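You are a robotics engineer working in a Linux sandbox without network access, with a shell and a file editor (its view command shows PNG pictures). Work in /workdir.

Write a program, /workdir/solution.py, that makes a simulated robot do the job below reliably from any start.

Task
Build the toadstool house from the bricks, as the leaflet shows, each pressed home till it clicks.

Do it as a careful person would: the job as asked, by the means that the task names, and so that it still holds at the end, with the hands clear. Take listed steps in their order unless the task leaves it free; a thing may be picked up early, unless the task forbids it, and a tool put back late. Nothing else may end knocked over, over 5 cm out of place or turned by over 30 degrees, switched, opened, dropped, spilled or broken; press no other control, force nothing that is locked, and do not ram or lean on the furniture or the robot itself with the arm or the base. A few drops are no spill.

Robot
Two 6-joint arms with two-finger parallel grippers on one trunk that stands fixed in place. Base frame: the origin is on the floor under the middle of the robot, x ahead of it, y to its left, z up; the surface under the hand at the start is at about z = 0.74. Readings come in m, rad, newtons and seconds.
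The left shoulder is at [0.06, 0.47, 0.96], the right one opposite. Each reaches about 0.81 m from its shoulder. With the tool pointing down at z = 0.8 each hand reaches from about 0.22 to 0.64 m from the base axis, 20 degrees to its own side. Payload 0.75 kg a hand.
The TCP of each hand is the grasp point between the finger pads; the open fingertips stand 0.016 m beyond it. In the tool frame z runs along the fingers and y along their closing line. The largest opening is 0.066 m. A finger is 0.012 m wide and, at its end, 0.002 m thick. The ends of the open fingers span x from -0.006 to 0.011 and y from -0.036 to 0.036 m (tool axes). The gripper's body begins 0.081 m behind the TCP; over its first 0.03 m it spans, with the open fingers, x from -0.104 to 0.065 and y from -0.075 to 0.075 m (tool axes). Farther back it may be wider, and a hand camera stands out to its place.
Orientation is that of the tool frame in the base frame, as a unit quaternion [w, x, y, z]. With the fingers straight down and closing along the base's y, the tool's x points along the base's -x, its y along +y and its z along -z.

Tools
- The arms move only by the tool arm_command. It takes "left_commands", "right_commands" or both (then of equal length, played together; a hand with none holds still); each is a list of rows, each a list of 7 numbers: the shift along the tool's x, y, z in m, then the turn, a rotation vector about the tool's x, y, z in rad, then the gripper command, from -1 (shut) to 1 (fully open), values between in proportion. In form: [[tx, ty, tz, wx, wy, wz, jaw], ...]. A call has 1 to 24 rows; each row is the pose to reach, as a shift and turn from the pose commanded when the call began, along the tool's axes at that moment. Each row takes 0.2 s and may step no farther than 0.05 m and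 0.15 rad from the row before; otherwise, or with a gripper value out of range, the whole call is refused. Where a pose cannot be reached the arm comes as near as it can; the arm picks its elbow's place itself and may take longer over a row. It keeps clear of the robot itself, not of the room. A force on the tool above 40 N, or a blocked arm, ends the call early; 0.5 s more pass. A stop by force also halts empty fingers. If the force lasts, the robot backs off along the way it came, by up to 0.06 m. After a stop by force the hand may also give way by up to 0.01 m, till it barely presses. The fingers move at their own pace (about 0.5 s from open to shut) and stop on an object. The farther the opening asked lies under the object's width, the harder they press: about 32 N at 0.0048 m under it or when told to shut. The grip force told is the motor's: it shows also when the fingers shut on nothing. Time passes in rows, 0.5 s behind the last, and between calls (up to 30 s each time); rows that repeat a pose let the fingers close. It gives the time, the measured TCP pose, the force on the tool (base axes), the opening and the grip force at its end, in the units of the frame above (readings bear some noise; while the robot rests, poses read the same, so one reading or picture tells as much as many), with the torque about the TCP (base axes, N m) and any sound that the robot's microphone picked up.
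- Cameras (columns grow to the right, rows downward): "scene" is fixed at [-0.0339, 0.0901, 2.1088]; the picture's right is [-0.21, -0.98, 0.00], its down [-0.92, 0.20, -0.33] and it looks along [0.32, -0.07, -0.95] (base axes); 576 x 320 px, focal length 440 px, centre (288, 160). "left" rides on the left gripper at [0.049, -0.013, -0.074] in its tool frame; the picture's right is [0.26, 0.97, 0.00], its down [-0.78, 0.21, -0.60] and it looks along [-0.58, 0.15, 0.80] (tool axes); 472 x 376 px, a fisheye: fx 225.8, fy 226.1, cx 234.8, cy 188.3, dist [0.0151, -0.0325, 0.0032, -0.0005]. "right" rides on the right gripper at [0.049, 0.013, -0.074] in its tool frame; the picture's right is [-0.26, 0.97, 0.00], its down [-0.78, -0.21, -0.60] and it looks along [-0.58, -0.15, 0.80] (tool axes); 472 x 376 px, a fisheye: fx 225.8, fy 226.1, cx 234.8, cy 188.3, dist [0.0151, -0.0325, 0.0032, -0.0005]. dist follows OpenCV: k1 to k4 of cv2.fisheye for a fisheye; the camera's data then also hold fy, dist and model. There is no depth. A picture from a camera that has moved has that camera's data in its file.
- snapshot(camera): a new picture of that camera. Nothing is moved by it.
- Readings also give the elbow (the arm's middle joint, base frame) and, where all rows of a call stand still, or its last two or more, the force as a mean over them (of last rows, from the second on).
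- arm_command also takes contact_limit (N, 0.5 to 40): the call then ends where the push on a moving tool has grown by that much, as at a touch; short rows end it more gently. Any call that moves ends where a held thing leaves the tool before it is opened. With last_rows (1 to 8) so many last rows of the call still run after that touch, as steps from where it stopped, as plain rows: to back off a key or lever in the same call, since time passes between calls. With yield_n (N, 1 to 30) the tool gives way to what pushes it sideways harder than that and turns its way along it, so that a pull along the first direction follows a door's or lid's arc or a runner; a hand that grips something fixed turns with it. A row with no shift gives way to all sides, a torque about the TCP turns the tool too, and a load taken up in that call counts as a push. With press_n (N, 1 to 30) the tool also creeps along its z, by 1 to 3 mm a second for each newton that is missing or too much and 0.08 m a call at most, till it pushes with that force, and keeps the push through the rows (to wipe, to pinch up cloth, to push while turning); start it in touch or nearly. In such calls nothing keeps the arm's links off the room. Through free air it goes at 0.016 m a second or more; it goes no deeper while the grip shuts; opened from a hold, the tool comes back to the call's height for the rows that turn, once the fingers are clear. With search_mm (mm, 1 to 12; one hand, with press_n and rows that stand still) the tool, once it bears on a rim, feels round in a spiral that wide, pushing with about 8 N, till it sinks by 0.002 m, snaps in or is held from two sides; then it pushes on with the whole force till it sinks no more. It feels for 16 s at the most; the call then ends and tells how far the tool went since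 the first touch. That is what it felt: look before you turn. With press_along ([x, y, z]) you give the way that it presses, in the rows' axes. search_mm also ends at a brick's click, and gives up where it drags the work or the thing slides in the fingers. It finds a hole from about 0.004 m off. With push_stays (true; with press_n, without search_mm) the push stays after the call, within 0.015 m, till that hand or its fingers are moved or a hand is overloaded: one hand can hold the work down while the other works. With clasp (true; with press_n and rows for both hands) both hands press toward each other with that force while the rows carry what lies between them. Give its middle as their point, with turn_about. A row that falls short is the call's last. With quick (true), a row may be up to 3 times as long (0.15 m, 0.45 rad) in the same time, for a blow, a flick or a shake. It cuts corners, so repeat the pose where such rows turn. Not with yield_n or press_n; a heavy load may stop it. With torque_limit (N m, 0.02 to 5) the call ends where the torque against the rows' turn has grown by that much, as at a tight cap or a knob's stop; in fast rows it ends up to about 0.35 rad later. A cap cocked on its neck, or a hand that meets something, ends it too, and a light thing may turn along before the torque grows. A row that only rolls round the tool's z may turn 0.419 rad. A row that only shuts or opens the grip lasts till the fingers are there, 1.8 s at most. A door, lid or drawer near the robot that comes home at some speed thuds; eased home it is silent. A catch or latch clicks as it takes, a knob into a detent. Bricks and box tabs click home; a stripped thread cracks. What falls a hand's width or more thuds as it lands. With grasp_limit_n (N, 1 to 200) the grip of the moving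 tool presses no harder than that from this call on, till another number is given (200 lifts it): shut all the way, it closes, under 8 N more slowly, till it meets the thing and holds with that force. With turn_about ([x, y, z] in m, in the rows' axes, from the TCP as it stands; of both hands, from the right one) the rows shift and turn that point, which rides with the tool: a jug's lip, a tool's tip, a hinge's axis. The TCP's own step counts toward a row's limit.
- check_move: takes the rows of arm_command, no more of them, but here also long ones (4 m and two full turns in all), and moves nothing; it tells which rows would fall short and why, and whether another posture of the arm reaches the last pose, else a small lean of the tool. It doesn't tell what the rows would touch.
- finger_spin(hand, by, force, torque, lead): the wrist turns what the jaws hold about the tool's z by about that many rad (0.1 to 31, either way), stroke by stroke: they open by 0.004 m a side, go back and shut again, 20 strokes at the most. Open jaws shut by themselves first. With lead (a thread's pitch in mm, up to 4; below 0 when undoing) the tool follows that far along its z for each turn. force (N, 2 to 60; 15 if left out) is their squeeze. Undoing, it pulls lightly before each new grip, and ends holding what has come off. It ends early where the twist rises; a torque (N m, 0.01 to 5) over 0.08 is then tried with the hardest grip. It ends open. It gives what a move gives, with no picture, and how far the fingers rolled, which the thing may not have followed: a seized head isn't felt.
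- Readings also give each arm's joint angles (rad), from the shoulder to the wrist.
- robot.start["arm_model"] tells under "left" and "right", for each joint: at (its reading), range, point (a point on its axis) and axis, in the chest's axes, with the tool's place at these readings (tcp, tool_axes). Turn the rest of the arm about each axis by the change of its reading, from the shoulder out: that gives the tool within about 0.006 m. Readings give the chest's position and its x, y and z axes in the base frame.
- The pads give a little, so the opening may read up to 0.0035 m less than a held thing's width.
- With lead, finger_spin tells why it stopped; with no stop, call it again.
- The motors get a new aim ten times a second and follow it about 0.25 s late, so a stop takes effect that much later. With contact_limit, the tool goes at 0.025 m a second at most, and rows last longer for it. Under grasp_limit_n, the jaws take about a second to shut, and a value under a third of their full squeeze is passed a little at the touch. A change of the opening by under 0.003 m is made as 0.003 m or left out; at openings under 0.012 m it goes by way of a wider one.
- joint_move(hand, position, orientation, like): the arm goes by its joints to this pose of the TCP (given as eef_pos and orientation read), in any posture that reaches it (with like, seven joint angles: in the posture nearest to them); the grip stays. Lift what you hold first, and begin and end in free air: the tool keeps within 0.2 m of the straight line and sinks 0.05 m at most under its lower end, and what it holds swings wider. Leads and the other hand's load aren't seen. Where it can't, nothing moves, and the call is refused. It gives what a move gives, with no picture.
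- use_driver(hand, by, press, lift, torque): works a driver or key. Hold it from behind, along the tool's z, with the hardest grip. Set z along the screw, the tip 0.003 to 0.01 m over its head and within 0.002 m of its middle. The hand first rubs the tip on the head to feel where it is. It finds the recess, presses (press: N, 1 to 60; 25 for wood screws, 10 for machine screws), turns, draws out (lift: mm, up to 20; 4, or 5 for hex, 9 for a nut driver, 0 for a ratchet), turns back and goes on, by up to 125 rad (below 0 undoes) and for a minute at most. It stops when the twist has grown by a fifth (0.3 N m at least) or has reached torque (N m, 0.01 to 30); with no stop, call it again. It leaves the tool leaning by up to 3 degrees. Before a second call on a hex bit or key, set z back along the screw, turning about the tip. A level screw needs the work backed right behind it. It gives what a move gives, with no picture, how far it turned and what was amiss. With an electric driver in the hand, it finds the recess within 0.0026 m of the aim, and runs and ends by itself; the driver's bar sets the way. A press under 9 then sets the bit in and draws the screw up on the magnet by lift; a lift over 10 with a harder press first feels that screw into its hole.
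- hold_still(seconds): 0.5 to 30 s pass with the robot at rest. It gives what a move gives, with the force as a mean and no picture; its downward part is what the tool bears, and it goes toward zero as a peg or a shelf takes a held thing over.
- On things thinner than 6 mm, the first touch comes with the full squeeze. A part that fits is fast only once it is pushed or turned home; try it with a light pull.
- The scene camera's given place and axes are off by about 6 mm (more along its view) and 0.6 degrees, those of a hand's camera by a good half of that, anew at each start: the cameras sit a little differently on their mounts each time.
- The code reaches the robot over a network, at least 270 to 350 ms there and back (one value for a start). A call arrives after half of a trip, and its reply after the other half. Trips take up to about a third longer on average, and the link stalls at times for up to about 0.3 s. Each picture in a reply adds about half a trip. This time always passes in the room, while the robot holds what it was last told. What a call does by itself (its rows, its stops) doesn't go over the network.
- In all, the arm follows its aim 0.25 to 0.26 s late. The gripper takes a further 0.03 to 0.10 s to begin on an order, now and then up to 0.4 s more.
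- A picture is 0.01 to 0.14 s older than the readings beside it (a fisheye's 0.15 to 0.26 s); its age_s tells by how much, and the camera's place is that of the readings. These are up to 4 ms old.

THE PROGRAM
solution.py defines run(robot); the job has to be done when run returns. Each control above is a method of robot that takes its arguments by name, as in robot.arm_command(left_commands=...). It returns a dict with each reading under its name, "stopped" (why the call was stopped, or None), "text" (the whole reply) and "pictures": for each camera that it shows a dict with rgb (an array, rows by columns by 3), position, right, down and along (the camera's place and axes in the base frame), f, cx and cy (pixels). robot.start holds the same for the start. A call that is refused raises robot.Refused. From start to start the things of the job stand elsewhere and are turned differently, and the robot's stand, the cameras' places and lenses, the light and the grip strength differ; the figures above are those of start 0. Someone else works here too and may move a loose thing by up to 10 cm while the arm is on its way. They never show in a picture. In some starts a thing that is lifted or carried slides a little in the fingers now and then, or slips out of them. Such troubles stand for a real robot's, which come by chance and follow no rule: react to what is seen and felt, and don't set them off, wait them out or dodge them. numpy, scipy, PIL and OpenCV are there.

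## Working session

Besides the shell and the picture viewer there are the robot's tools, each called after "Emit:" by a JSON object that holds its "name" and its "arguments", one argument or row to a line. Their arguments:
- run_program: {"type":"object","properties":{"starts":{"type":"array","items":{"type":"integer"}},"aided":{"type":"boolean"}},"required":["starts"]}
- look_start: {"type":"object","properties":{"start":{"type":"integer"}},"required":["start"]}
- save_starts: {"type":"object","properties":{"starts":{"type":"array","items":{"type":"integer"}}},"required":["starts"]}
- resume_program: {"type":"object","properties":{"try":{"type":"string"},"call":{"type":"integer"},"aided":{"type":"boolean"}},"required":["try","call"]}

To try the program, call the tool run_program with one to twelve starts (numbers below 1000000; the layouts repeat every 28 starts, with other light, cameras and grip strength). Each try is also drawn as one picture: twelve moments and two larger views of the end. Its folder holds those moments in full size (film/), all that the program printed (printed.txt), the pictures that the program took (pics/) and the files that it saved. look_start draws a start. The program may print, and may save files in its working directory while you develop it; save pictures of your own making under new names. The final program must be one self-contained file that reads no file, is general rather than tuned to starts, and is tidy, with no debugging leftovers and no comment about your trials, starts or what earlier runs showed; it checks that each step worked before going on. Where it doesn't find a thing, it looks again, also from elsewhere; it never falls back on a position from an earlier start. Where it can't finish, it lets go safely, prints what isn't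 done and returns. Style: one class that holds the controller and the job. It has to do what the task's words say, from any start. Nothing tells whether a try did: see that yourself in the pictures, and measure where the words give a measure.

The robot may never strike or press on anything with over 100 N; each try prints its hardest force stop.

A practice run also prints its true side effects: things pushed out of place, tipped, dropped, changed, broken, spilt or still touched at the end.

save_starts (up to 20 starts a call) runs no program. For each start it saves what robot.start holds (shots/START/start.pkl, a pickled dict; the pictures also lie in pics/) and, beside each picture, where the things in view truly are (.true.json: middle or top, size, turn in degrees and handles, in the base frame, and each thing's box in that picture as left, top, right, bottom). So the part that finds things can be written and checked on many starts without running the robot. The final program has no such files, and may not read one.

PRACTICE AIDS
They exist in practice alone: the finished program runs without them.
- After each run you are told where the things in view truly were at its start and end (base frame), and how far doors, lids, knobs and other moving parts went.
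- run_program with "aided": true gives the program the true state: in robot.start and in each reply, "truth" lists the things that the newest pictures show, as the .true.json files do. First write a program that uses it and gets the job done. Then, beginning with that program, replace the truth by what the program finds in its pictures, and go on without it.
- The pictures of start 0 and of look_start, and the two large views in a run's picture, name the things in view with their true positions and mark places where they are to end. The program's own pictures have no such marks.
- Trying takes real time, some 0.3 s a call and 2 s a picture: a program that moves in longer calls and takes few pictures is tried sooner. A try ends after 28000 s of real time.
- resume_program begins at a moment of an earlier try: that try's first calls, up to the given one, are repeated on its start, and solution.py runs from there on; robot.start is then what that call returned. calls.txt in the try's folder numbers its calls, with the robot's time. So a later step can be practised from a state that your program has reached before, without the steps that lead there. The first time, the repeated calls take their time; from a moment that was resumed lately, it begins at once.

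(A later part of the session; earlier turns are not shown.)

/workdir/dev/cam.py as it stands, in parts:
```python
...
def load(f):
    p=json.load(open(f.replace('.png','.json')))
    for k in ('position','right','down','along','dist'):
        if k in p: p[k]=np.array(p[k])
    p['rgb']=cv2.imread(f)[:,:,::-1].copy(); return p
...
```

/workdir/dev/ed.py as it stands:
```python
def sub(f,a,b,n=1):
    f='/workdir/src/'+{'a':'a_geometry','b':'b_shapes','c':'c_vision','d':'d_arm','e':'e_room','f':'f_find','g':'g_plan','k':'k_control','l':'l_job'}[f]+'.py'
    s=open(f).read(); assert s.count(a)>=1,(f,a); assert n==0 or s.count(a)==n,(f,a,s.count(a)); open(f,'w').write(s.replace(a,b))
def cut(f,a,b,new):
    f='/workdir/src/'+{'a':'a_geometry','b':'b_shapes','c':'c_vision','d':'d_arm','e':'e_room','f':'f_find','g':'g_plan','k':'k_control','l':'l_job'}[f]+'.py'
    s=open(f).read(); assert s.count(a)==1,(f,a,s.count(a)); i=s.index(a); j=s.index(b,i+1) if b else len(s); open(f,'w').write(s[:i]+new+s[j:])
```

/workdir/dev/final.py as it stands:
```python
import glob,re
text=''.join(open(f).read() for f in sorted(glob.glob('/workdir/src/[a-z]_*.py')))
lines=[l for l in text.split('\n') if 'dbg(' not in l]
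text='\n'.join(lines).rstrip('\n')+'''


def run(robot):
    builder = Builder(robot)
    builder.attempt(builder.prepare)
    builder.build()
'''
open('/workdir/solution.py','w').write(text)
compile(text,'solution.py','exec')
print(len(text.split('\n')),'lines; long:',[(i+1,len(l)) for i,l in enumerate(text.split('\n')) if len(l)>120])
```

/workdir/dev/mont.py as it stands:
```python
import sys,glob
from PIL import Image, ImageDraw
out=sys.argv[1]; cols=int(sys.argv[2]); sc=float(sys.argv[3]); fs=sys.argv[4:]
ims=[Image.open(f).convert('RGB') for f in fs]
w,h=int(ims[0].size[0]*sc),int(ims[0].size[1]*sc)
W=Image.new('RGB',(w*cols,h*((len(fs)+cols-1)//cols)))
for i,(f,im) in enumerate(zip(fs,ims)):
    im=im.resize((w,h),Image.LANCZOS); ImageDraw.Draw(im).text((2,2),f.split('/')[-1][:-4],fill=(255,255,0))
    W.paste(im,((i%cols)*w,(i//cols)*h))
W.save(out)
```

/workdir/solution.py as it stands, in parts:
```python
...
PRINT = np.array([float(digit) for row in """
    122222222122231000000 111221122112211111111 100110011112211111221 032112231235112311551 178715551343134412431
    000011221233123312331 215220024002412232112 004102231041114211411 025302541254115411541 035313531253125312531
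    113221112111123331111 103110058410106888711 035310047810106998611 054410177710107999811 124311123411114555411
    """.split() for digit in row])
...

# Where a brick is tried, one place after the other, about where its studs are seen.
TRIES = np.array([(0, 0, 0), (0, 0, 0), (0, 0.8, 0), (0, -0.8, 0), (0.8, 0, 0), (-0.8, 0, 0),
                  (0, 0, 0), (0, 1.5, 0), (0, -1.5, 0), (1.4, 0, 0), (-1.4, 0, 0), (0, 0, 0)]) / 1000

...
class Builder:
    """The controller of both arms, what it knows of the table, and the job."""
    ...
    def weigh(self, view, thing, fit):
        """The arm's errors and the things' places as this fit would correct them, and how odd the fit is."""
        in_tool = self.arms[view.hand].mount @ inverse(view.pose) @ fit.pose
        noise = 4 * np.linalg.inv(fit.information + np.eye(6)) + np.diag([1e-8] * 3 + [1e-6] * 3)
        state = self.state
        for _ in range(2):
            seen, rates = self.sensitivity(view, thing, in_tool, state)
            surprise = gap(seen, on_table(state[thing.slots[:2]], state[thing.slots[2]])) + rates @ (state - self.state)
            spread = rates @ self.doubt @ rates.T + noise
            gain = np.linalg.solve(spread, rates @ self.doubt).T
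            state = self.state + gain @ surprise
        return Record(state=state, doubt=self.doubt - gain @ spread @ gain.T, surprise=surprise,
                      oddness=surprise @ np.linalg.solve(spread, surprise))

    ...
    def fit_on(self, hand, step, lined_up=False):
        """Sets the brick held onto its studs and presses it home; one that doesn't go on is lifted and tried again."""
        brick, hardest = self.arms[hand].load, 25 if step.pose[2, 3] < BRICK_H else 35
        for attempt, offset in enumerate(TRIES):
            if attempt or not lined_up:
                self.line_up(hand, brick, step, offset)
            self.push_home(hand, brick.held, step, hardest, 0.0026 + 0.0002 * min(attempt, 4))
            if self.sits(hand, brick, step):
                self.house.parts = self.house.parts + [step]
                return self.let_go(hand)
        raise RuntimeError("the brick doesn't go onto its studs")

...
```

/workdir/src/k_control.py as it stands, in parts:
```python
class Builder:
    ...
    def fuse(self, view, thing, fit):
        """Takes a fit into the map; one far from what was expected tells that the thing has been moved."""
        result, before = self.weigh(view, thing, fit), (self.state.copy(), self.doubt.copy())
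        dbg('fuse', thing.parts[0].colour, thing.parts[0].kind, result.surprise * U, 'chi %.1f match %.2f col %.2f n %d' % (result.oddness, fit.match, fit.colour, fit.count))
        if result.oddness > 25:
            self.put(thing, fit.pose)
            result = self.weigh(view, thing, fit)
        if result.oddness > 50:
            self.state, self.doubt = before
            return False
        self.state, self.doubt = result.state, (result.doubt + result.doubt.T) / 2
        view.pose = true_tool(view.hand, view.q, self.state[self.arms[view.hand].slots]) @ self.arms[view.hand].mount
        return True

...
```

```bash
cd /workdir; cat > /tmp/e2.py <<'E'
exec(open('/workdir/dev/ed.py').read())
sub('k',''' @ gain.T, surprise=surprise,''',''' @ gain.T,''')
sub('k','''result.surprise * U, ''','')
sub('g','''# Where a brick is tried, one place after the other, about where its studs are seen.''','''# The offsets from where its studs are seen at which a brick is set on, one after the other, till it goes in.''')
sub('g','''TRIES = np.array([(0, 0, 0), (0, 0, 0), (0, 0.8, 0), (0, -0.8, 0), (0.8, 0, 0), (-0.8, 0, 0),
                  (0''','''OFFSETS = np.array([(0, 0, 0), (0, 0, 0), (0, 0.8, 0), (0, -0.8, 0), (0.8, 0, 0), (-0.8, 0, 0),
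                    (0''')
sub('l','enumerate(TRIES)','enumerate(OFFSETS)')
E
python /tmp/e2.py; python dev/final.py; python dev/lint.py; cp -r src bak/src_038; cp solution.py bak/final_038.py
export OMP_NUM_THREADS=1 OPENBLAS_NUM_THREADS=1; sed -n 1,30p dev/p1.py; python - <<'E'
import pickle,importlib.util,glob
sp=importlib.util.spec_from_file_location('s','/workdir/solution.py'); s=importlib.util.module_from_spec(sp); sp.loader.exec_module(s)
class R: start=pickle.load(open('/workdir/shots/2000/start.pkl','rb'))
b=s.Builder(R); print(b.arms['left'], s.PRINT.shape)
E
```

```text
1891 lines; long: []
unused top {'run'}
unused methods ['__init__']
undefined top hand
undefined top side
undefined top row
undefined top digit
undefined top entry
fields never read set()
exec(open('dev/lib.py').read())
U=np.array([1e3]*3+[57.3]*3); ALL=pickle.load(open('dev/layouts.pkl','rb'))
def dbg(*a):
    if VERB: print(*a)
VERB=len(sys.argv)==2
class Dry(Builder):
    """Planner only: motions are teleports."""
    def survey(s,near=None): pass
    def missing(s): return []
    def scene(s):
        if s.hand is None: s.spread+=table_corners(make_view(start["pictures"]["scene"]),np.array(s.spread))
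    def pick(s,hand,brick,before,grasp): s.forget(brick); s.sk+=not np.allclose(before,grasp); brick.held=inverse(grasp); s.arms[hand].load=brick; return True
    def put_down(s,hand,spot): b=s.arms[hand].load; s.put(b,spot); b.moves+=1; s.things.append(b); s.arms[hand].load=None; s.n[0]+=1
    def slide(s,hand,thing,goal,way): s.n[1+(thing is s.house)]+=1; s.d+=(thing is s.house)*norm(gap(goal,s.where(thing))[:2]); s.put(thing,goal)
    def fit_on(s,hand,step): s.house.parts=s.house.parts+[step]; s.arms[hand].load=None
    def make_sure(s,hand,step): return True
    def let_go(s,hand): s.arms[hand].load=None
for st in map(int,sys.argv[1:]):
    start=pickle.load(open(f'shots/{st}/start.pkl','rb')); b=Dry(Record(start=start)); b.n=[0,0,0]; b.d=0; b.sk=0; t0=time.time()
    b.leaflet=find_leaflet(make_view(start['pictures']['scene'])); b.ground=ground_with(b.leaflet); T=list(ALL[st]); rng=np.random.default_rng(st)
    for s_ in STEPS:
        if sum(t[:2]==(s_.colour,s_.kind) for t in T)<sum(alike(s_,x) for x in STEPS):
            while True:
                xy=np.array([t[2] for t in T]); p=xy[rng.integers(len(xy))]*0.5+xy[rng.integers(len(xy))]*0.5+rng.normal(0,0.02,2)
                if all(norm(p-t[2])>0.035+norm(SHAPES[t[1]].half) for t in T): break
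            T.append((s_.colour,s_.kind,p,rng.uniform(0,6)))
    for c,k,xy,yaw in T:
        t=b.house if k=='base' else b.new_thing([part(k,c)],np.eye(4)); b.put(t,on_table(xy,yaw)); t.sure=True; b.things.append(t)
    b.spread+=[p for k,f in b.solids() for p in apply(f,SHAPES[k].corners)[:,:2]]
    try:
namespace(aim=array([-6.84172760e-01,  5.13050781e-02,  1.72359240e+00,  7.50765058e-05,
        1.37629827e+00, -6.82038345e-01]), seen_at=array([-6.84172760e-01,  5.13050781e-02,  1.72359240e+00,  7.50765058e-05,
        1.37629827e+00, -6.82038345e-01]), anchored=False, opening=0.066, load=None, mount=array([[ 2.55457373e-01, -7.76128115e-01, -5.76512515e-01,
         4.95166791e-02],
       [ 9.66820070e-01,  2.04642866e-01,  1.52906019e-01,
        -1.22570805e-02],
       [-6.95486668e-04, -5.96444840e-01,  8.02653767e-01,
        -7.34787212e-02],
       [ 0.00000000e+00,  0.00000000e+00,  0.00000000e+00,
         1.00000000e+00]]), sags=([0.0, 0.0], [0.0, 0.0]), slots=array([ 0,  1,  2,  3,  4,  5,  6,  7,  8,  9, 10, 11, 12, 13, 14, 15, 16,
       17, 18, 19])) (315,)
```

Emit:
{"name": "run_program", "arguments": {
  "starts": [83,84,85,86,87,88,89,90,91,92,93,94]
}}

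```text
start 83: the program ran to its end; ended at 1024 s after 575 calls; force stops 0; side effects: none; picture: runs/041_start83/film.png
truly, at the start (base frame, m): green base plate middle [0.385, -0.056, 0.745], turned 83.0 degrees; white two-by-two brick middle [0.452, -0.269, 0.752], turned -5.0 degrees; white two-by-two brick middle [0.275, -0.172, 0.752], turned 179.0 degrees; yellow two-by-two brick middle [0.28, 0.122, 0.752], turned -161.0 degrees; yellow two-by-two brick middle [0.395, 0.234, 0.752], turned -137.0 degrees; white two-by-six arch brick middle [0.376, -0.188, 0.752], turned -40.0 degrees; red two-by-four brick middle [0.314, 0.409, 0.752], turned 16.0 degrees; red two-by-four brick middle [0.506, -0.339, 0.752], turned 57.0 degrees; white two-by-two brick middle [0.451, 0.108, 0.752], turned -8.0 degrees; red two-by-two brick middle [0.338, 0.344, 0.752], turned -47.0 degrees; red two-by-two sloped brick middle [0.314, 0.221, 0.752], turned -18.0 degrees; red two-by-two sloped brick middle [0.305, -0.342, 0.752], turned 90.0 degrees; red two-by-two brick middle [0.451, 0.317, 0.752], turned 85.0 degrees; red two-by-two sloped brick middle [0.288, -0.026, 0.752], turned 113.0 degrees; white two-by-two sloped brick middle [0.533, 0.452, 0.752], turned 34.0 degrees; red two-by-four building plate middle [0.537, 0.307, 0.745], turned 83.0 degrees
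truly, at the end (base frame, m): green base plate middle [0.389, 0.052, 0.745], turned 52.0 degrees; white two-by-two brick middle [0.412, 0.055, 0.835], turned 142.0 degrees; white two-by-two brick middle [0.382, 0.017, 0.758], turned -38.0 degrees; yellow two-by-two brick middle [0.422, 0.067, 0.777], turned -38.0 degrees; yellow two-by-two brick middle [0.382, 0.017, 0.777], turned 142.0 degrees; white two-by-six arch brick middle [0.402, 0.042, 0.796], turned 52.0 degrees; red two-by-four brick middle [0.422, 0.067, 0.816], turned 52.0 degrees; red two-by-four brick middle [0.382, 0.017, 0.816], turned 52.0 degrees; white two-by-two brick middle [0.422, 0.067, 0.758], turned 52.0 degrees; red two-by-two brick middle [0.402, 0.042, 0.854], turned -128.0 degrees; red two-by-two sloped brick middle [0.372, 0.004, 0.835], turned -128.0 degrees; red two-by-two sloped brick middle [0.421, 0.067, 0.854], turned 52.0 degrees; red two-by-two brick middle [0.392, 0.029, 0.835], turned -38.0 degrees; red two-by-two sloped brick middle [0.431, 0.08, 0.835], turned 52.0 degrees; white two-by-two sloped brick middle [0.382, 0.017, 0.854], turned -128.0 degrees; red two-by-four building plate middle [0.402, 0.042, 0.867], turned 52.0 degrees
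The house is built.

start 84: the program ran to its end; ended at 1178 s after 645 calls; force stops 0; side effects: none; picture: runs/041_start84/film.png
truly, at the start (base frame, m): green base plate middle [0.45, 0.014, 0.745], turned -88.0 degrees; white two-by-two brick middle [0.516, -0.12, 0.752], turned 61.0 degrees; white two-by-two brick middle [0.301, -0.157, 0.752], turned 113.0 degrees; yellow two-by-two brick middle [0.296, -0.281, 0.752], turned 61.0 degrees; yellow two-by-two brick middle [0.587, 0.065, 0.752], turned -63.0 degrees; white two-by-six arch brick middle [0.407, -0.416, 0.752], turned -120.0 degrees; red two-by-four brick middle [0.335, 0.002, 0.752], turned 12.0 degrees; red two-by-four brick middle [0.52, -0.314, 0.752], turned 90.0 degrees; white two-by-two brick middle [0.532, 0.015, 0.752], turned -176.0 degrees; red two-by-two brick middle [0.475, 0.176, 0.752], turned 73.0 degrees; red two-by-two sloped brick middle [0.416, 0.422, 0.752], turned 8.0 degrees; red two-by-two sloped brick middle [0.379, -0.217, 0.752], turned 18.0 degrees; red two-by-two brick middle [0.343, 0.07, 0.752], turned -44.0 degrees; red two-by-two sloped brick middle [0.619, -0.246, 0.752], turned -17.0 degrees; white two-by-two sloped brick middle [0.579, 0.18, 0.752], turned -78.0 degrees; red two-by-four building plate middle [0.381, 0.168, 0.745], turned -147.0 degrees
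truly, at the end (base frame, m): green base plate middle [0.432, -0.097, 0.745], turned -90.0 degrees; white two-by-two brick middle [0.448, -0.065, 0.758], turned 0.0 degrees; white two-by-two brick middle [0.448, -0.129, 0.758], turned 0.0 degrees; yellow two-by-two brick middle [0.448, -0.065, 0.777], turned 90.0 degrees; yellow two-by-two brick middle [0.448, -0.129, 0.777], turned 90.0 degrees; white two-by-six arch brick middle [0.448, -0.097, 0.797], turned 90.0 degrees; red two-by-four brick middle [0.448, -0.065, 0.816], turned 90.0 degrees; red two-by-four brick middle [0.448, -0.129, 0.816], turned -90.0 degrees; red two-by-two sloped brick middle [0.448, -0.065, 0.854], turned 90.0 degrees; red two-by-two sloped brick middle [0.448, -0.049, 0.835], turned 90.0 degrees; red two-by-two sloped brick middle [0.449, -0.145, 0.835], turned -90.0 degrees; white two-by-two sloped brick middle [0.449, -0.129, 0.854], turned -90.0 degrees; red two-by-four building plate middle [0.448, -0.097, 0.867], turned -89.0 degrees; orange round brick middle [0.4, -0.05, 0.758], turned -180.0 degrees; blue round brick middle [0.401, -0.146, 0.758], turned -180.0 degrees
The house is built.

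start 85: the program ran to its end; ended at 1301 s after 713 calls; force stops 1, the hardest at 61 N; side effects: none; picture: runs/041_start85/film.png
truly, at the start (base frame, m): green base plate middle [0.379, -0.073, 0.745], turned -12.0 degrees; white two-by-two brick middle [0.449, -0.164, 0.752], turned -88.0 degrees; white two-by-two brick middle [0.359, -0.245, 0.752], turned 95.0 degrees; yellow two-by-two brick middle [0.62, 0.0, 0.752], turned -127.0 degrees; yellow two-by-two brick middle [0.444, 0.255, 0.752], turned -120.0 degrees; white two-by-six arch brick middle [0.504, -0.349, 0.752], turned -120.0 degrees; red two-by-four brick middle [0.459, 0.318, 0.752], turned 20.0 degrees; red two-by-four brick middle [0.58, -0.25, 0.752], turned 29.0 degrees; white two-by-two brick middle [0.525, -0.121, 0.752], turned -172.0 degrees; red two-by-two brick middle [0.484, 0.043, 0.752], turned -113.0 degrees; red two-by-two sloped brick middle [0.409, 0.092, 0.752], turned -48.0 degrees; red two-by-two sloped brick middle [0.349, -0.337, 0.752], turned -132.0 degrees; red two-by-two brick middle [0.285, 0.183, 0.752], turned 176.0 degrees; red two-by-two sloped brick middle [0.411, -0.246, 0.752], turned -78.0 degrees; white two-by-two sloped brick middle [0.541, 0.201, 0.752], turned -4.0 degrees; red two-by-four building plate middle [0.351, 0.325, 0.745], turned -105.0 degrees
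truly, at the end (base frame, m): green base plate middle [0.406, -0.082, 0.745], turned -15.0 degrees; white two-by-two brick middle [0.379, -0.058, 0.758], turned -15.0 degrees; white two-by-two brick middle [0.395, -0.062, 0.835], turned -105.0 degrees; yellow two-by-two brick middle [0.379, -0.058, 0.777], turned -105.0 degrees; yellow two-by-two brick middle [0.441, -0.075, 0.777], turned 165.0 degrees; white two-by-six arch brick middle [0.41, -0.066, 0.797], turned 165.0 degrees; red two-by-four brick middle [0.441, -0.075, 0.816], turned 165.0 degrees; red two-by-four brick middle [0.379, -0.058, 0.816], turned 165.0 degrees; white two-by-two brick middle [0.441, -0.075, 0.758], turned 165.0 degrees; red two-by-two brick middle [0.425, -0.071, 0.835], turned 165.0 degrees; red two-by-two sloped brick middle [0.379, -0.058, 0.854], turned 165.0 degrees; red two-by-two sloped brick middle [0.456, -0.079, 0.835], turned -15.0 degrees; red two-by-two brick middle [0.41, -0.066, 0.854], turned 165.0 degrees; red two-by-two sloped brick middle [0.364, -0.054, 0.835], turned 165.0 degrees; white two-by-two sloped brick middle [0.441, -0.075, 0.854], turned -15.0 degrees; red two-by-four building plate middle [0.41, -0.066, 0.867], turned 165.0 degrees
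With 14 of 17 bricks built in: the left arm was stopped: stopped in row 1 (left hand): the force on the tool passed its limit at 61 N (the readings are from after the stop); the commanded pose is now the measured one
The house is built.

start 86: the program ran to its end; ended at 1086 s after 606 calls; force stops 0; side effects: none; picture: runs/041_start86/film.png
truly, at the start (base frame, m): green base plate middle [0.427, -0.008, 0.745], turned -73.0 degrees; white two-by-two brick middle [0.599, 0.01, 0.752], turned -72.0 degrees; white two-by-two brick middle [0.431, -0.138, 0.752], turned 30.0 degrees; yellow two-by-two brick middle [0.32, 0.037, 0.752], turned 34.0 degrees; yellow two-by-two brick middle [0.665, 0.267, 0.752], turned 70.0 degrees; white two-by-six arch brick middle [0.537, -0.213, 0.752], turned -127.0 degrees; red two-by-four brick middle [0.433, 0.16, 0.752], turned 17.0 degrees; red two-by-four brick middle [0.391, -0.298, 0.752], turned 62.0 degrees; white two-by-two brick middle [0.294, -0.018, 0.752], turned 100.0 degrees; red two-by-two brick middle [0.348, 0.251, 0.752], turned 144.0 degrees; red two-by-two sloped brick middle [0.449, 0.316, 0.752], turned -8.0 degrees; red two-by-two sloped brick middle [0.333, -0.134, 0.752], turned -135.0 degrees; red two-by-two brick middle [0.349, 0.134, 0.752], turned -41.0 degrees; red two-by-two sloped brick middle [0.616, -0.323, 0.752], turned -6.0 degrees; white two-by-two sloped brick middle [0.316, 0.419, 0.752], turned -29.0 degrees; red two-by-four building plate middle [0.304, 0.347, 0.745], turned -40.0 degrees
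truly, at the end (base frame, m): green base plate middle [0.437, 0.101, 0.745], turned -95.0 degrees; white two-by-two brick middle [0.451, 0.068, 0.758], turned 85.0 degrees; white two-by-two brick middle [0.454, 0.115, 0.835], turned 175.0 degrees; yellow two-by-two brick middle [0.456, 0.131, 0.777], turned 175.0 degrees; yellow two-by-two brick middle [0.45, 0.068, 0.777], turned -5.0 degrees; white two-by-six arch brick middle [0.453, 0.099, 0.797], turned -95.0 degrees; red two-by-four brick middle [0.456, 0.131, 0.816], turned 85.0 degrees; red two-by-four brick middle [0.45, 0.068, 0.816], turned 85.0 degrees; white two-by-two brick middle [0.456, 0.131, 0.758], turned -95.0 degrees; red two-by-two brick middle [0.453, 0.1, 0.854], turned 85.0 degrees; red two-by-two sloped brick middle [0.457, 0.147, 0.835], turned 85.0 degrees; red two-by-two sloped brick middle [0.449, 0.052, 0.835], turned -95.0 degrees; red two-by-two brick middle [0.452, 0.084, 0.835], turned -5.0 degrees; red two-by-two sloped brick middle [0.456, 0.131, 0.854], turned 85.0 degrees; white two-by-two sloped brick middle [0.45, 0.068, 0.854], turned -95.0 degrees; red two-by-four building plate middle [0.453, 0.1, 0.867], turned -95.0 degrees
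The house is built.

start 87: the program ran to its end; ended at 1252 s after 729 calls; force stops 0; side effects: none; picture: runs/041_start87/film.png
truly, at the start (base frame, m): green base plate middle [0.503, 0.017, 0.745], turned -43.0 degrees; white two-by-two brick middle [0.284, 0.059, 0.752], turned -91.0 degrees; white two-by-two brick middle [0.29, -0.045, 0.752], turned -79.0 degrees; yellow two-by-two brick middle [0.504, -0.291, 0.752], turned 36.0 degrees; yellow two-by-two brick middle [0.478, 0.292, 0.752], turned 124.0 degrees; white two-by-six arch brick middle [0.412, -0.224, 0.752], turned 133.0 degrees; red two-by-four brick middle [0.356, 0.345, 0.752], turned 110.0 degrees; red two-by-four brick middle [0.519, -0.156, 0.752], turned -148.0 degrees; white two-by-two brick middle [0.425, -0.14, 0.752], turned -132.0 degrees; red two-by-two brick middle [0.466, 0.172, 0.752], turned -107.0 degrees; red two-by-two sloped brick middle [0.296, 0.171, 0.752], turned 168.0 degrees; red two-by-two sloped brick middle [0.335, -0.309, 0.752], turned 95.0 degrees; red two-by-two brick middle [0.537, 0.356, 0.752], turned 161.0 degrees; red two-by-two sloped brick middle [0.366, -0.075, 0.752], turned -107.0 degrees; white two-by-two sloped brick middle [0.455, 0.357, 0.752], turned -118.0 degrees; red two-by-four building plate middle [0.373, 0.114, 0.745], turned 155.0 degrees
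truly, at the end (base frame, m): green base plate middle [0.46, 0.188, 0.745], turned -82.0 degrees; white two-by-two brick middle [0.472, 0.221, 0.758], turned 98.0 degrees; white two-by-two brick middle [0.481, 0.158, 0.758], turned -82.0 degrees; yellow two-by-two brick middle [0.481, 0.158, 0.777], turned 8.0 degrees; yellow two-by-two brick middle [0.472, 0.221, 0.777], turned -82.0 degrees; white two-by-six arch brick middle [0.476, 0.19, 0.796], turned -82.0 degrees; red two-by-four brick middle [0.472, 0.221, 0.816], turned -82.0 degrees; red two-by-four brick middle [0.481, 0.158, 0.816], turned -82.0 degrees; white two-by-two brick middle [0.474, 0.206, 0.835], turned 8.0 degrees; red two-by-two brick middle [0.479, 0.174, 0.835], turned -172.0 degrees; red two-by-two sloped brick middle [0.47, 0.237, 0.835], turned 98.0 degrees; red two-by-two sloped brick middle [0.472, 0.222, 0.854], turned 98.0 degrees; red two-by-two brick middle [0.477, 0.19, 0.854], turned 98.0 degrees; red two-by-two sloped brick middle [0.483, 0.142, 0.835], turned -82.0 degrees; white two-by-two sloped brick middle [0.481, 0.158, 0.854], turned -82.0 degrees; red two-by-four building plate middle [0.477, 0.19, 0.867], turned 98.0 degrees
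The house is built.

start 88: the program ran to its end; ended at 1069 s after 596 calls; force stops 0; side effects: none; picture: runs/041_start88/film.png
truly, at the start (base frame, m): green base plate middle [0.529, 0.09, 0.745], turned -86.0 degrees; white two-by-two brick middle [0.383, 0.012, 0.752], turned -136.0 degrees; white two-by-two brick middle [0.623, 0.094, 0.752], turned -107.0 degrees; yellow two-by-two brick middle [0.33, 0.11, 0.752], turned -173.0 degrees; yellow two-by-two brick middle [0.533, 0.318, 0.752], turned 142.0 degrees; white two-by-six arch brick middle [0.554, -0.047, 0.752], turned 15.0 degrees; red two-by-four brick middle [0.514, 0.556, 0.752], turned 90.0 degrees; red two-by-four brick middle [0.421, 0.121, 0.752], turned 128.0 degrees; white two-by-two brick middle [0.391, -0.099, 0.752], turned 16.0 degrees; red two-by-two brick middle [0.345, 0.329, 0.752], turned -30.0 degrees; red two-by-two sloped brick middle [0.499, 0.475, 0.752], turned -18.0 degrees; red two-by-two sloped brick middle [0.445, -0.144, 0.752], turned 105.0 degrees; red two-by-two brick middle [0.445, 0.318, 0.752], turned 105.0 degrees; red two-by-two sloped brick middle [0.378, -0.159, 0.752], turned 105.0 degrees; white two-by-two sloped brick middle [0.51, 0.419, 0.752], turned 114.0 degrees; red two-by-four building plate middle [0.488, 0.242, 0.745], turned -50.0 degrees
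truly, at the end (base frame, m): green base plate middle [0.412, 0.139, 0.745], turned -107.0 degrees; white two-by-two brick middle [0.436, 0.165, 0.758], turned -17.0 degrees; white two-by-two brick middle [0.418, 0.104, 0.758], turned 163.0 degrees; yellow two-by-two brick middle [0.436, 0.165, 0.777], turned -17.0 degrees; yellow two-by-two brick middle [0.418, 0.104, 0.777], turned 73.0 degrees; white two-by-six arch brick middle [0.427, 0.135, 0.797], turned 73.0 degrees; red two-by-four brick middle [0.418, 0.104, 0.816], turned -107.0 degrees; red two-by-four brick middle [0.437, 0.165, 0.816], turned -107.0 degrees; white two-by-two brick middle [0.432, 0.15, 0.835], turned 163.0 degrees; red two-by-two brick middle [0.427, 0.135, 0.854], turned -107.0 degrees; red two-by-two sloped brick middle [0.441, 0.181, 0.835], turned 73.0 degrees; red two-by-two sloped brick middle [0.437, 0.165, 0.854], turned 73.0 degrees; red two-by-two brick middle [0.423, 0.119, 0.835], turned -17.0 degrees; red two-by-two sloped brick middle [0.414, 0.089, 0.835], turned -107.0 degrees; white two-by-two sloped brick middle [0.418, 0.104, 0.854], turned -107.0 degrees; red two-by-four building plate middle [0.428, 0.135, 0.867], turned -107.0 degrees
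The house is built.

start 89: the program ran to its end; ended at 1100 s after 575 calls; force stops 0; side effects: none; picture: runs/041_start89/film.png
truly, at the start (base frame, m): green base plate middle [0.414, 0.056, 0.745], turned 41.0 degrees; white two-by-two brick middle [0.582, -0.02, 0.752], turned -149.0 degrees; white two-by-two brick middle [0.335, -0.27, 0.752], turned -53.0 degrees; yellow two-by-two brick middle [0.332, -0.113, 0.752], turned -6.0 degrees; yellow two-by-two brick middle [0.556, 0.415, 0.752], turned -90.0 degrees; white two-by-six arch brick middle [0.45, -0.19, 0.752], turned -141.0 degrees; red two-by-four brick middle [0.53, 0.303, 0.752], turned -36.0 degrees; red two-by-four brick middle [0.578, 0.047, 0.752], turned 5.0 degrees; white two-by-two brick middle [0.453, -0.334, 0.752], turned -38.0 degrees; red two-by-two brick middle [0.286, 0.244, 0.752], turned -166.0 degrees; red two-by-two sloped brick middle [0.327, 0.398, 0.752], turned -125.0 degrees; red two-by-two sloped brick middle [0.377, -0.366, 0.752], turned 114.0 degrees; red two-by-two brick middle [0.348, 0.223, 0.752], turned -78.0 degrees; red two-by-two sloped brick middle [0.453, -0.269, 0.752], turned -72.0 degrees; white two-by-two sloped brick middle [0.555, 0.127, 0.752], turned 140.0 degrees; red two-by-four building plate middle [0.432, 0.184, 0.745], turned 69.0 degrees
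truly, at the end (base frame, m): green base plate middle [0.408, 0.067, 0.745], turned 38.0 degrees; white two-by-two brick middle [0.443, 0.074, 0.758], turned 38.0 degrees; white two-by-two brick middle [0.393, 0.035, 0.758], turned -53.0 degrees; yellow two-by-two brick middle [0.393, 0.035, 0.777], turned -53.0 degrees; yellow two-by-two brick middle [0.443, 0.074, 0.777], turned -52.0 degrees; white two-by-six arch brick middle [0.418, 0.055, 0.796], turned -142.0 degrees; red two-by-four brick middle [0.443, 0.074, 0.816], turned 38.0 degrees; red two-by-four brick middle [0.393, 0.035, 0.816], turned -142.0 degrees; white two-by-two brick middle [0.431, 0.064, 0.835], turned 127.0 degrees; red two-by-two brick middle [0.418, 0.055, 0.854], turned 128.0 degrees; red two-by-two sloped brick middle [0.456, 0.084, 0.835], turned 37.0 degrees; red two-by-two sloped brick middle [0.443, 0.074, 0.854], turned 38.0 degrees; red two-by-two brick middle [0.405, 0.045, 0.835], turned -143.0 degrees; red two-by-two sloped brick middle [0.38, 0.025, 0.835], turned -142.0 degrees; white two-by-two sloped brick middle [0.393, 0.035, 0.854], turned -142.0 degrees; red two-by-four building plate middle [0.418, 0.055, 0.867], turned 38.0 degrees
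The house is built.

start 90: the program ran to its end; ended at 1111 s after 605 calls; force stops 0; side effects: none; picture: runs/041_start90/film.png
truly, at the start (base frame, m): green base plate middle [0.534, 0.014, 0.745], turned 88.0 degrees; white two-by-two brick middle [0.49, -0.203, 0.752], turned -15.0 degrees; white two-by-two brick middle [0.303, -0.057, 0.752], turned 74.0 degrees; yellow two-by-two brick middle [0.564, -0.297, 0.752], turned 178.0 degrees; yellow two-by-two brick middle [0.344, 0.361, 0.752], turned 135.0 degrees; white two-by-six arch brick middle [0.618, -0.178, 0.752], turned 159.0 degrees; red two-by-four brick middle [0.437, 0.04, 0.752], turned -104.0 degrees; red two-by-four brick middle [0.367, -0.213, 0.752], turned -127.0 degrees; white two-by-two brick middle [0.289, -0.159, 0.752], turned 165.0 degrees; red two-by-two brick middle [0.46, 0.144, 0.752], turned -17.0 degrees; red two-by-two sloped brick middle [0.439, 0.353, 0.752], turned 81.0 degrees; red two-by-two sloped brick middle [0.324, 0.021, 0.752], turned 146.0 degrees; red two-by-two brick middle [0.585, 0.338, 0.752], turned 34.0 degrees; red two-by-two sloped brick middle [0.622, -0.346, 0.752], turned 18.0 degrees; white two-by-two sloped brick middle [0.444, 0.237, 0.752], turned 85.0 degrees; red two-by-four building plate middle [0.577, 0.181, 0.745], turned 175.0 degrees
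truly, at the end (base frame, m): green base plate middle [0.397, 0.12, 0.745], turned 60.0 degrees; white two-by-two brick middle [0.418, 0.126, 0.835], turned 60.0 degrees; white two-by-two brick middle [0.427, 0.139, 0.758], turned -120.0 degrees; yellow two-by-two brick middle [0.395, 0.084, 0.777], turned 150.0 degrees; yellow two-by-two brick middle [0.427, 0.139, 0.777], turned -120.0 degrees; white two-by-six arch brick middle [0.411, 0.112, 0.797], turned -120.0 degrees; red two-by-four brick middle [0.426, 0.14, 0.816], turned 60.0 degrees; red two-by-four brick middle [0.395, 0.084, 0.816], turned -120.0 degrees; white two-by-two brick middle [0.395, 0.084, 0.758], turned 60.0 degrees; red two-by-two brick middle [0.402, 0.098, 0.835], turned -120.0 degrees; red two-by-two sloped brick middle [0.434, 0.154, 0.835], turned 60.0 degrees; red two-by-two sloped brick middle [0.386, 0.07, 0.835], turned -120.0 degrees; red two-by-two sloped brick middle [0.426, 0.14, 0.854], turned 60.0 degrees; white two-by-two sloped brick middle [0.394, 0.084, 0.854], turned -120.0 degrees; red two-by-four building plate middle [0.41, 0.112, 0.867], turned -120.0 degrees; orange round brick middle [0.393, 0.177, 0.758], turned -30.0 degrees
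The house is built.

start 91: the program ran to its end; ended at 1101 s after 598 calls; force stops 0; side effects: none; picture: runs/041_start91/film.png
truly, at the start (base frame, m): green base plate middle [0.463, 0.066, 0.745], turned -90.0 degrees; white two-by-two brick middle [0.35, 0.072, 0.752], turned -69.0 degrees; white two-by-two brick middle [0.642, -0.13, 0.752], turned -122.0 degrees; yellow two-by-two brick middle [0.307, -0.024, 0.752], turned -67.0 degrees; yellow two-by-two brick middle [0.568, 0.049, 0.752], turned 140.0 degrees; white two-by-six arch brick middle [0.375, -0.132, 0.752], turned 102.0 degrees; red two-by-four brick middle [0.504, 0.235, 0.752], turned 64.0 degrees; red two-by-four brick middle [0.584, 0.166, 0.752], turned 102.0 degrees; white two-by-two brick middle [0.464, -0.327, 0.752], turned -8.0 degrees; red two-by-two brick middle [0.451, 0.318, 0.752], turned -11.0 degrees; red two-by-two sloped brick middle [0.352, 0.14, 0.752], turned 62.0 degrees; red two-by-two sloped brick middle [0.507, -0.176, 0.752], turned -168.0 degrees; red two-by-two brick middle [0.333, 0.319, 0.752], turned -47.0 degrees; red two-by-two sloped brick middle [0.616, -0.03, 0.752], turned 177.0 degrees; white two-by-two sloped brick middle [0.416, 0.174, 0.752], turned -30.0 degrees; red two-by-four building plate middle [0.6, 0.269, 0.745], turned 170.0 degrees
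truly, at the end (base frame, m): green base plate middle [0.434, 0.131, 0.745], turned -102.0 degrees; white two-by-two brick middle [0.456, 0.158, 0.758], turned -12.0 degrees; white two-by-two brick middle [0.453, 0.143, 0.835], turned 78.0 degrees; yellow two-by-two brick middle [0.456, 0.158, 0.777], turned 78.0 degrees; yellow two-by-two brick middle [0.443, 0.096, 0.777], turned 78.0 degrees; white two-by-six arch brick middle [0.449, 0.127, 0.797], turned 78.0 degrees; red two-by-four brick middle [0.456, 0.159, 0.816], turned -102.0 degrees; red two-by-four brick middle [0.443, 0.096, 0.816], turned 78.0 degrees; white two-by-two brick middle [0.443, 0.096, 0.758], turned -12.0 degrees; red two-by-two brick middle [0.446, 0.112, 0.835], turned -102.0 degrees; red two-by-two sloped brick middle [0.439, 0.08, 0.835], turned -102.0 degrees; red two-by-two sloped brick middle [0.456, 0.159, 0.854], turned 77.0 degrees; red two-by-two brick middle [0.449, 0.127, 0.854], turned -102.0 degrees; red two-by-two sloped brick middle [0.46, 0.174, 0.835], turned 78.0 degrees; white two-by-two sloped brick middle [0.442, 0.096, 0.854], turned -102.0 degrees; red two-by-four building plate middle [0.449, 0.127, 0.867], turned 78.0 degrees
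The house is built.

start 92: the program ran to its end; ended at 1090 s after 571 calls; force stops 0; side effects: none; picture: runs/041_start92/film.png
truly, at the start (base frame, m): green base plate middle [0.367, -0.037, 0.745], turned -17.0 degrees; white two-by-two brick middle [0.495, 0.067, 0.752], turned 76.0 degrees; white two-by-two brick middle [0.573, -0.222, 0.752], turned 18.0 degrees; yellow two-by-two brick middle [0.438, 0.079, 0.752], turned -107.0 degrees; yellow two-by-two brick middle [0.495, 0.361, 0.752], turned -14.0 degrees; white two-by-six arch brick middle [0.563, 0.044, 0.752], turned 75.0 degrees; red two-by-four brick middle [0.373, 0.258, 0.752], turned -28.0 degrees; red two-by-four brick middle [0.453, -0.212, 0.752], turned 168.0 degrees; white two-by-two brick middle [0.328, 0.078, 0.752], turned -109.0 degrees; red two-by-two brick middle [0.597, 0.406, 0.752], turned 68.0 degrees; red two-by-two sloped brick middle [0.491, 0.464, 0.752], turned -111.0 degrees; red two-by-two sloped brick middle [0.283, -0.168, 0.752], turned 96.0 degrees; red two-by-two brick middle [0.345, 0.151, 0.752], turned 108.0 degrees; red two-by-two sloped brick middle [0.379, -0.224, 0.752], turned 10.0 degrees; white two-by-two sloped brick middle [0.506, 0.18, 0.752], turned -134.0 degrees; red two-by-four building plate middle [0.29, 0.391, 0.745], turned 77.0 degrees
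truly, at the end (base frame, m): green base plate middle [0.399, 0.089, 0.745], turned 10.0 degrees; white two-by-two brick middle [0.433, 0.078, 0.758], turned 100.0 degrees; white two-by-two brick middle [0.417, 0.076, 0.835], turned 10.0 degrees; yellow two-by-two brick middle [0.37, 0.068, 0.777], turned 100.0 degrees; yellow two-by-two brick middle [0.433, 0.078, 0.777], turned 10.0 degrees; white two-by-six arch brick middle [0.401, 0.073, 0.797], turned 10.0 degrees; red two-by-four brick middle [0.433, 0.079, 0.816], turned 10.0 degrees; red two-by-four brick middle [0.37, 0.068, 0.816], turned -170.0 degrees; white two-by-two brick middle [0.37, 0.068, 0.758], turned 99.0 degrees; red two-by-two brick middle [0.401, 0.073, 0.854], turned -81.0 degrees; red two-by-two sloped brick middle [0.449, 0.081, 0.835], turned 10.0 degrees; red two-by-two sloped brick middle [0.354, 0.065, 0.835], turned -170.0 degrees; red two-by-two brick middle [0.385, 0.071, 0.835], turned -170.0 degrees; red two-by-two sloped brick middle [0.433, 0.079, 0.854], turned 10.0 degrees; white two-by-two sloped brick middle [0.37, 0.068, 0.854], turned -170.0 degrees; red two-by-four building plate middle [0.401, 0.073, 0.867], turned 10.0 degrees
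The house is built.

start 93: the program ran to its end; ended at 1088 s after 599 calls; force stops 0; side effects: none; picture: runs/041_start93/film.png
truly, at the start (base frame, m): green base plate middle [0.443, 0.045, 0.745], turned -165.0 degrees; white two-by-two brick middle [0.326, 0.061, 0.752], turned 118.0 degrees; white two-by-two brick middle [0.6, -0.308, 0.752], turned -34.0 degrees; yellow two-by-two brick middle [0.584, -0.091, 0.752], turned 38.0 degrees; yellow two-by-two brick middle [0.517, 0.222, 0.752], turned 85.0 degrees; white two-by-six arch brick middle [0.482, -0.315, 0.752], turned 101.0 degrees; red two-by-four brick middle [0.446, 0.292, 0.752], turned -66.0 degrees; red two-by-four brick middle [0.43, -0.186, 0.752], turned 160.0 degrees; white two-by-two brick middle [0.515, -0.116, 0.752], turned -178.0 degrees; red two-by-two brick middle [0.573, 0.136, 0.752], turned 145.0 degrees; red two-by-two sloped brick middle [0.372, 0.152, 0.752], turned -111.0 degrees; red two-by-two sloped brick middle [0.449, -0.103, 0.752], turned 138.0 degrees; red two-by-two brick middle [0.425, 0.367, 0.752], turned 154.0 degrees; red two-by-two sloped brick middle [0.318, -0.113, 0.752], turned -40.0 degrees; white two-by-two sloped brick middle [0.302, 0.142, 0.752], turned 109.0 degrees; red two-by-four building plate middle [0.547, 0.346, 0.745], turned 170.0 degrees
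truly, at the end (base frame, m): green base plate middle [0.425, 0.082, 0.745], turned -179.0 degrees; white two-by-two brick middle [0.457, 0.066, 0.758], turned -179.0 degrees; white two-by-two brick middle [0.441, 0.067, 0.835], turned 91.0 degrees; yellow two-by-two brick middle [0.393, 0.066, 0.777], turned -89.0 degrees; yellow two-by-two brick middle [0.457, 0.066, 0.777], turned 91.0 degrees; white two-by-six arch brick middle [0.425, 0.066, 0.797], turned 1.0 degrees; red two-by-four brick middle [0.457, 0.067, 0.816], turned 1.0 degrees; red two-by-four brick middle [0.393, 0.066, 0.816], turned -179.0 degrees; white two-by-two brick middle [0.393, 0.066, 0.758], turned 91.0 degrees; red two-by-two brick middle [0.425, 0.067, 0.854], turned 1.0 degrees; red two-by-two sloped brick middle [0.473, 0.067, 0.835], turned 1.0 degrees; red two-by-two sloped brick middle [0.457, 0.067, 0.854], turned 1.0 degrees; red two-by-two brick middle [0.409, 0.066, 0.835], turned 1.0 degrees; red two-by-two sloped brick middle [0.377, 0.066, 0.835], turned -179.0 degrees; white two-by-two sloped brick middle [0.393, 0.066, 0.854], turned -179.0 degrees; red two-by-four building plate middle [0.425, 0.067, 0.867], turned 1.0 degrees
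The house is built.

start 94: the program ran to its end; ended at 1427 s after 806 calls; force stops 0; side effects: none; picture: runs/041_start94/film.png
truly, at the start (base frame, m): green base plate middle [0.397, 0.103, 0.745], turned 3.0 degrees; white two-by-two brick middle [0.646, -0.212, 0.752], turned 168.0 degrees; white two-by-two brick middle [0.344, -0.332, 0.752], turned 134.0 degrees; yellow two-by-two brick middle [0.27, -0.061, 0.752], turned 42.0 degrees; yellow two-by-two brick middle [0.343, 0.197, 0.752], turned -40.0 degrees; white two-by-six arch brick middle [0.36, -0.065, 0.752], turned 26.0 degrees; red two-by-four brick middle [0.448, -0.123, 0.752], turned -101.0 degrees; red two-by-four brick middle [0.531, -0.006, 0.752], turned 152.0 degrees; white two-by-two brick middle [0.323, -0.135, 0.752], turned 177.0 degrees; red two-by-two brick middle [0.536, 0.173, 0.752], turned 21.0 degrees; red two-by-two sloped brick middle [0.409, 0.311, 0.752], turned 44.0 degrees; red two-by-two sloped brick middle [0.286, -0.202, 0.752], turned 175.0 degrees; red two-by-two brick middle [0.452, 0.194, 0.752], turned -143.0 degrees; red two-by-two sloped brick middle [0.466, -0.244, 0.752], turned -33.0 degrees; white two-by-two sloped brick middle [0.407, 0.42, 0.752], turned -165.0 degrees; red two-by-four building plate middle [0.505, 0.277, 0.745], turned 163.0 degrees
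truly, at the end (base frame, m): green base plate middle [0.415, 0.112, 0.745], turned 0.0 degrees; white two-by-two brick middle [0.431, 0.096, 0.835], turned -90.0 degrees; white two-by-two brick middle [0.383, 0.096, 0.758], turned 0.0 degrees; yellow two-by-two brick middle [0.383, 0.096, 0.777], turned -90.0 degrees; yellow two-by-two brick middle [0.447, 0.096, 0.777], turned 0.0 degrees; white two-by-six arch brick middle [0.415, 0.096, 0.797], turned 0.0 degrees; red two-by-four brick middle [0.383, 0.096, 0.816], turned 180.0 degrees; red two-by-four brick middle [0.447, 0.096, 0.816], turned 180.0 degrees; white two-by-two brick middle [0.447, 0.096, 0.758], turned -180.0 degrees; red two-by-two brick middle [0.399, 0.096, 0.835], turned -90.0 degrees; red two-by-two sloped brick middle [0.463, 0.096, 0.835], turned 0.0 degrees; red two-by-two sloped brick middle [0.367, 0.096, 0.835], turned 180.0 degrees; red two-by-two brick middle [0.415, 0.096, 0.854], turned 90.0 degrees; red two-by-two sloped brick middle [0.447, 0.096, 0.854], turned 0.0 degrees; white two-by-two sloped brick middle [0.383, 0.096, 0.854], turned -180.0 degrees; red two-by-four building plate middle [0.415, 0.096, 0.867], turned 0.0 degrees
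The house is built.
```

```bash
cd /workdir; ls runs/041_start85 runs/041_start85/film; ls runs/041_start85/pics | tail -8; cat runs/041_start85/printed.txt; grep -n -i -B6 -A6 'stopped\|force on' runs/041_start85/calls.txt | cut -c1-260 | head -60
```

```text
runs/041_start85:
calls.txt
film
film.png
pics
printed.txt
solution.py

runs/041_start85/film:
00_0s.png
01_48s.png
02_86s.png
03_140s.png
04_216s.png
05_298s.png
06_460s.png
07_601s.png
08_747s.png
09_925s.png
10_1083s.png
11_1301s.png
748_right.json
748_right.png
751_right.json
751_right.png
769_right.json
769_right.png
773_right.json
773_right.png
With 14 of 17 bricks built in: the left arm was stopped: stopped in row 1 (left hand): the force on the tool passed its limit at 61 N (the readings are from after the stop); the commanded pose is now the measured one
The house is built.
```

View /workdir/runs/041_start85/film.png

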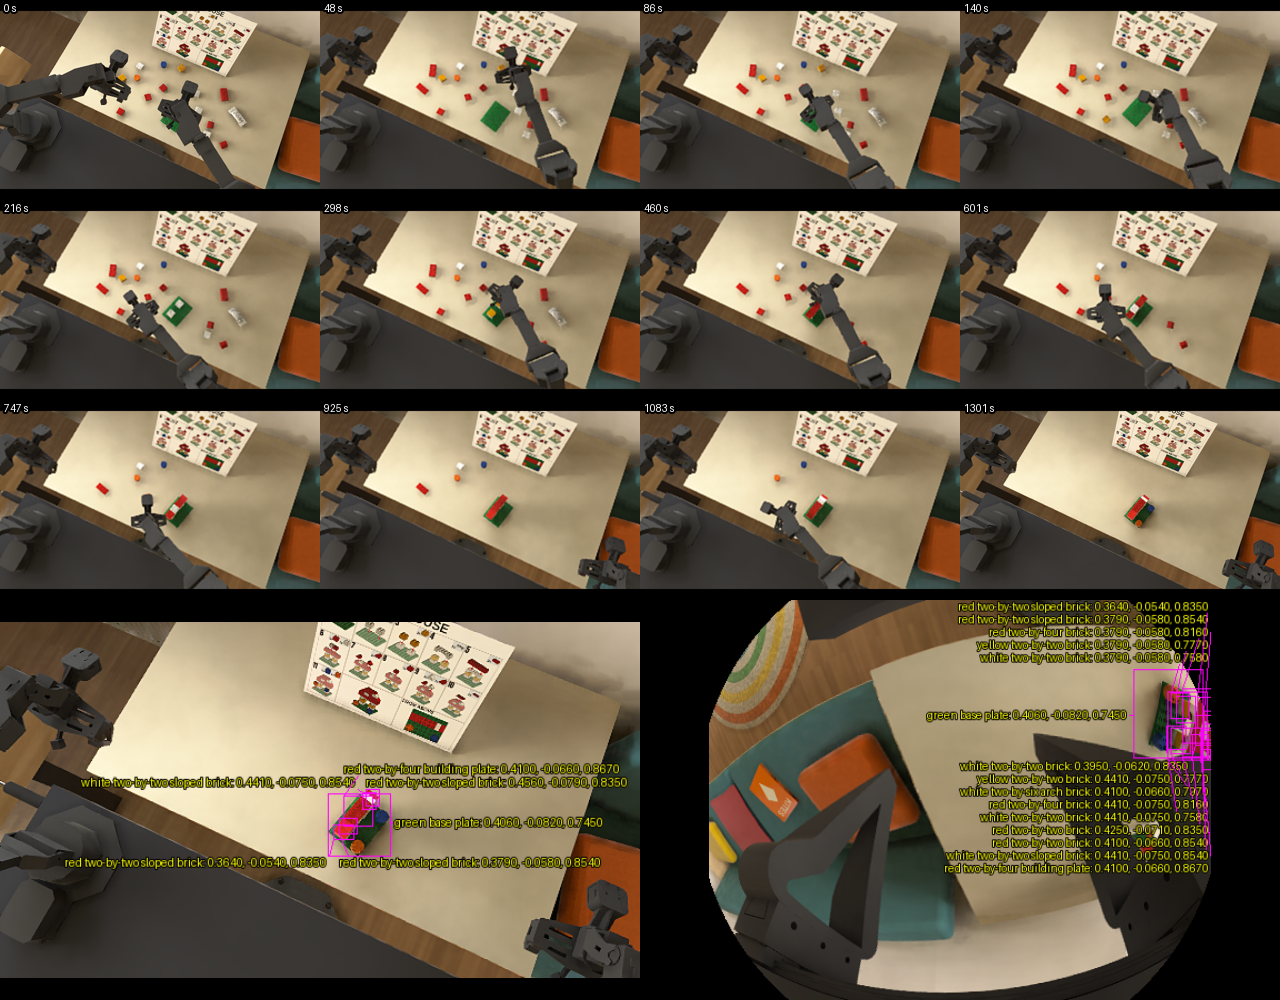

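```bash
cd /workdir; head -3 runs/041_start85/calls.txt | cut -c1-300; awk '{print}' runs/041_start85/calls.txt | grep -n 'joint_move' | tail -32 | cut -c1-200; sed -n 560,620p runs/041_start85/calls.txt | cut -c1-170
```

```text
1 0.9 s joint_move
2 2.8 s arm_command
3 3.1 s snapshot
1:1 0.9 s joint_move
6:6 6.8 s joint_move
77:77 159.9 s joint_move
84:84 168.7 s joint_move
109:109 206.7 s joint_move
130:130 240.0 s joint_move
166:166 306.9 s joint_move
190:190 344.0 s joint_move
220:220 390.4 s joint_move
255:255 462.1 s joint_move
278:278 501.2 s joint_move
295:295 521.1 s joint_move
306:306 534.7 s joint_move
314:314 544.6 s joint_move
347:347 611.7 s joint_move
366:366 650.1 s joint_move
391:391 697.3 s joint_move
437:437 786.4 s joint_move
454:454 806.5 s joint_move
510:510 910.8 s joint_move
562:562 1012.8 s joint_move
576:576 1038.9 s joint_move
616:616 1111.8 s joint_move
650:650 1180.5 s joint_move
704:704 1284.0 s joint_move
560 1010.2 s arm_command
561 1011.7 s arm_command
562 1012.8 s joint_move
563 1014.4 s arm_command
564 1016.0 s arm_command
565 1017.9 s arm_command
566 1018.2 s snapshot
567 1023.7 s arm_command
568 1028.2 s arm_command
569 1028.5 s snapshot
570 1030.9 s arm_command
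571 1032.8 s arm_command
572 1034.0 s arm_command
573 1035.3 s arm_command
574 1036.7 s arm_command
575 1037.8 s arm_command
576 1038.9 s joint_move
577 1039.9 s arm_command
578 1041.8 s arm_command
579 1045.4 s arm_command
580 1045.8 s snapshot
581 1050.2 s arm_command
582 1050.5 s snapshot
583 1052.3 s arm_command
584 1054.2 s arm_command
585 1055.4 s arm_command
586 1056.6 s arm_command
587 1057.9 s arm_command
588 1059.6 s arm_command
589 1061.5 s arm_command
590 1064.6 s arm_command
591 1066.2 s arm_command
592 1067.8 s arm_command
593 1069.4 s arm_command
594 1071.2 s arm_command
595 1075.7 s arm_command
596 1080.9 s arm_command
597 1081.2 s snapshot
598 1083.0 s arm_command
599 1084.7 s arm_command
600 1085.9 s arm_command
601 1087.3 s arm_command
602 1088.5 s arm_command
603 1089.8 s arm_command
604 1091.6 s arm_command
605 1093.8 s arm_command
606 1098.2 s arm_command
607 1098.5 s snapshot
608 1101.3 s arm_command
609 1101.6 s snapshot
610 1103.5 s arm_command
611 1104.9 s arm_command
612 1106.4 s arm_command
613 1107.8 s arm_command
614 1109.2 s arm_command
615 1110.7 s arm_command
616 1111.8 s joint_move
617 1113.4 s arm_command
618 1115.0 s arm_command
619 1116.9 s arm_command
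620 1117.2 s snapshot
```

```bash
cd /workdir; cat dev/pic.py; ls runs/041_start85/pics | grep png | tr '\n' ' ' | tail -c 900; python dev/pic.py 041_start85 566 569 580 582
```

```text
"""pic.py run call [call...] -> montage of the pictures taken at these calls"""
import sys,glob,subprocess
run=sys.argv[1]; snaps=[int(l.split()[0]) for l in open(f'runs/{run}/calls.txt') if 'snapshot' in l]
pics=[p for p in sorted(glob.glob(f'runs/{run}/pics/*.png'),key=lambda p:int(p.split('/')[-1].split('_')[0])) if not p.split('/')[-1].startswith('000_')]
def of(c): return pics[max(i for i,s in enumerate(snaps) if s<=c)]
if __name__=='__main__':
    print(len(snaps),len(pics),[of(int(c)).split('/')[-1] for c in sys.argv[2:]])
    subprocess.run(['python','dev/mont.py','/tmp/m.png','3','1.0']+[of(int(c)) for c in sys.argv[2:]])
263_right.png 267_left.png 281_right.png 288_right.png 290_right.png 301_right.png 303_right.png 312_right.png 314_right.png 323_right.png 341_right.png 352_right.png 363_right.png 367_left.png 381_right.png 389_right.png 391_right.png 398_right.png 400_right.png 409_right.png 411_right.png 418_right.png 421_right.png 429_right.png 431_right.png 444_right.png 448_left.png 460_right.png 473_right.png 480_right.png 482_right.png 491_right.png 510_right.png 513_left.png 527_right.png 539_right.png 547_right.png 549_right.png 568_right.png 573_left.png 586_right.png 588_right.png 601_right.png 608_right.png 610_right.png 622_right.png 626_left.png 637_left.png 639_left.png 654_right.png 665_right.png 667_right.png 678_right.png 681_left.png 695_right.png 702_right.png 704_right.png 713_right.png 716_left.png 730_right.png 742_right.png 748_right.png 751_right.png 769_right.png 773_right.png 112 112 ['622_right.png', '626_left.png', '637_left.png', '639_left.png']
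```

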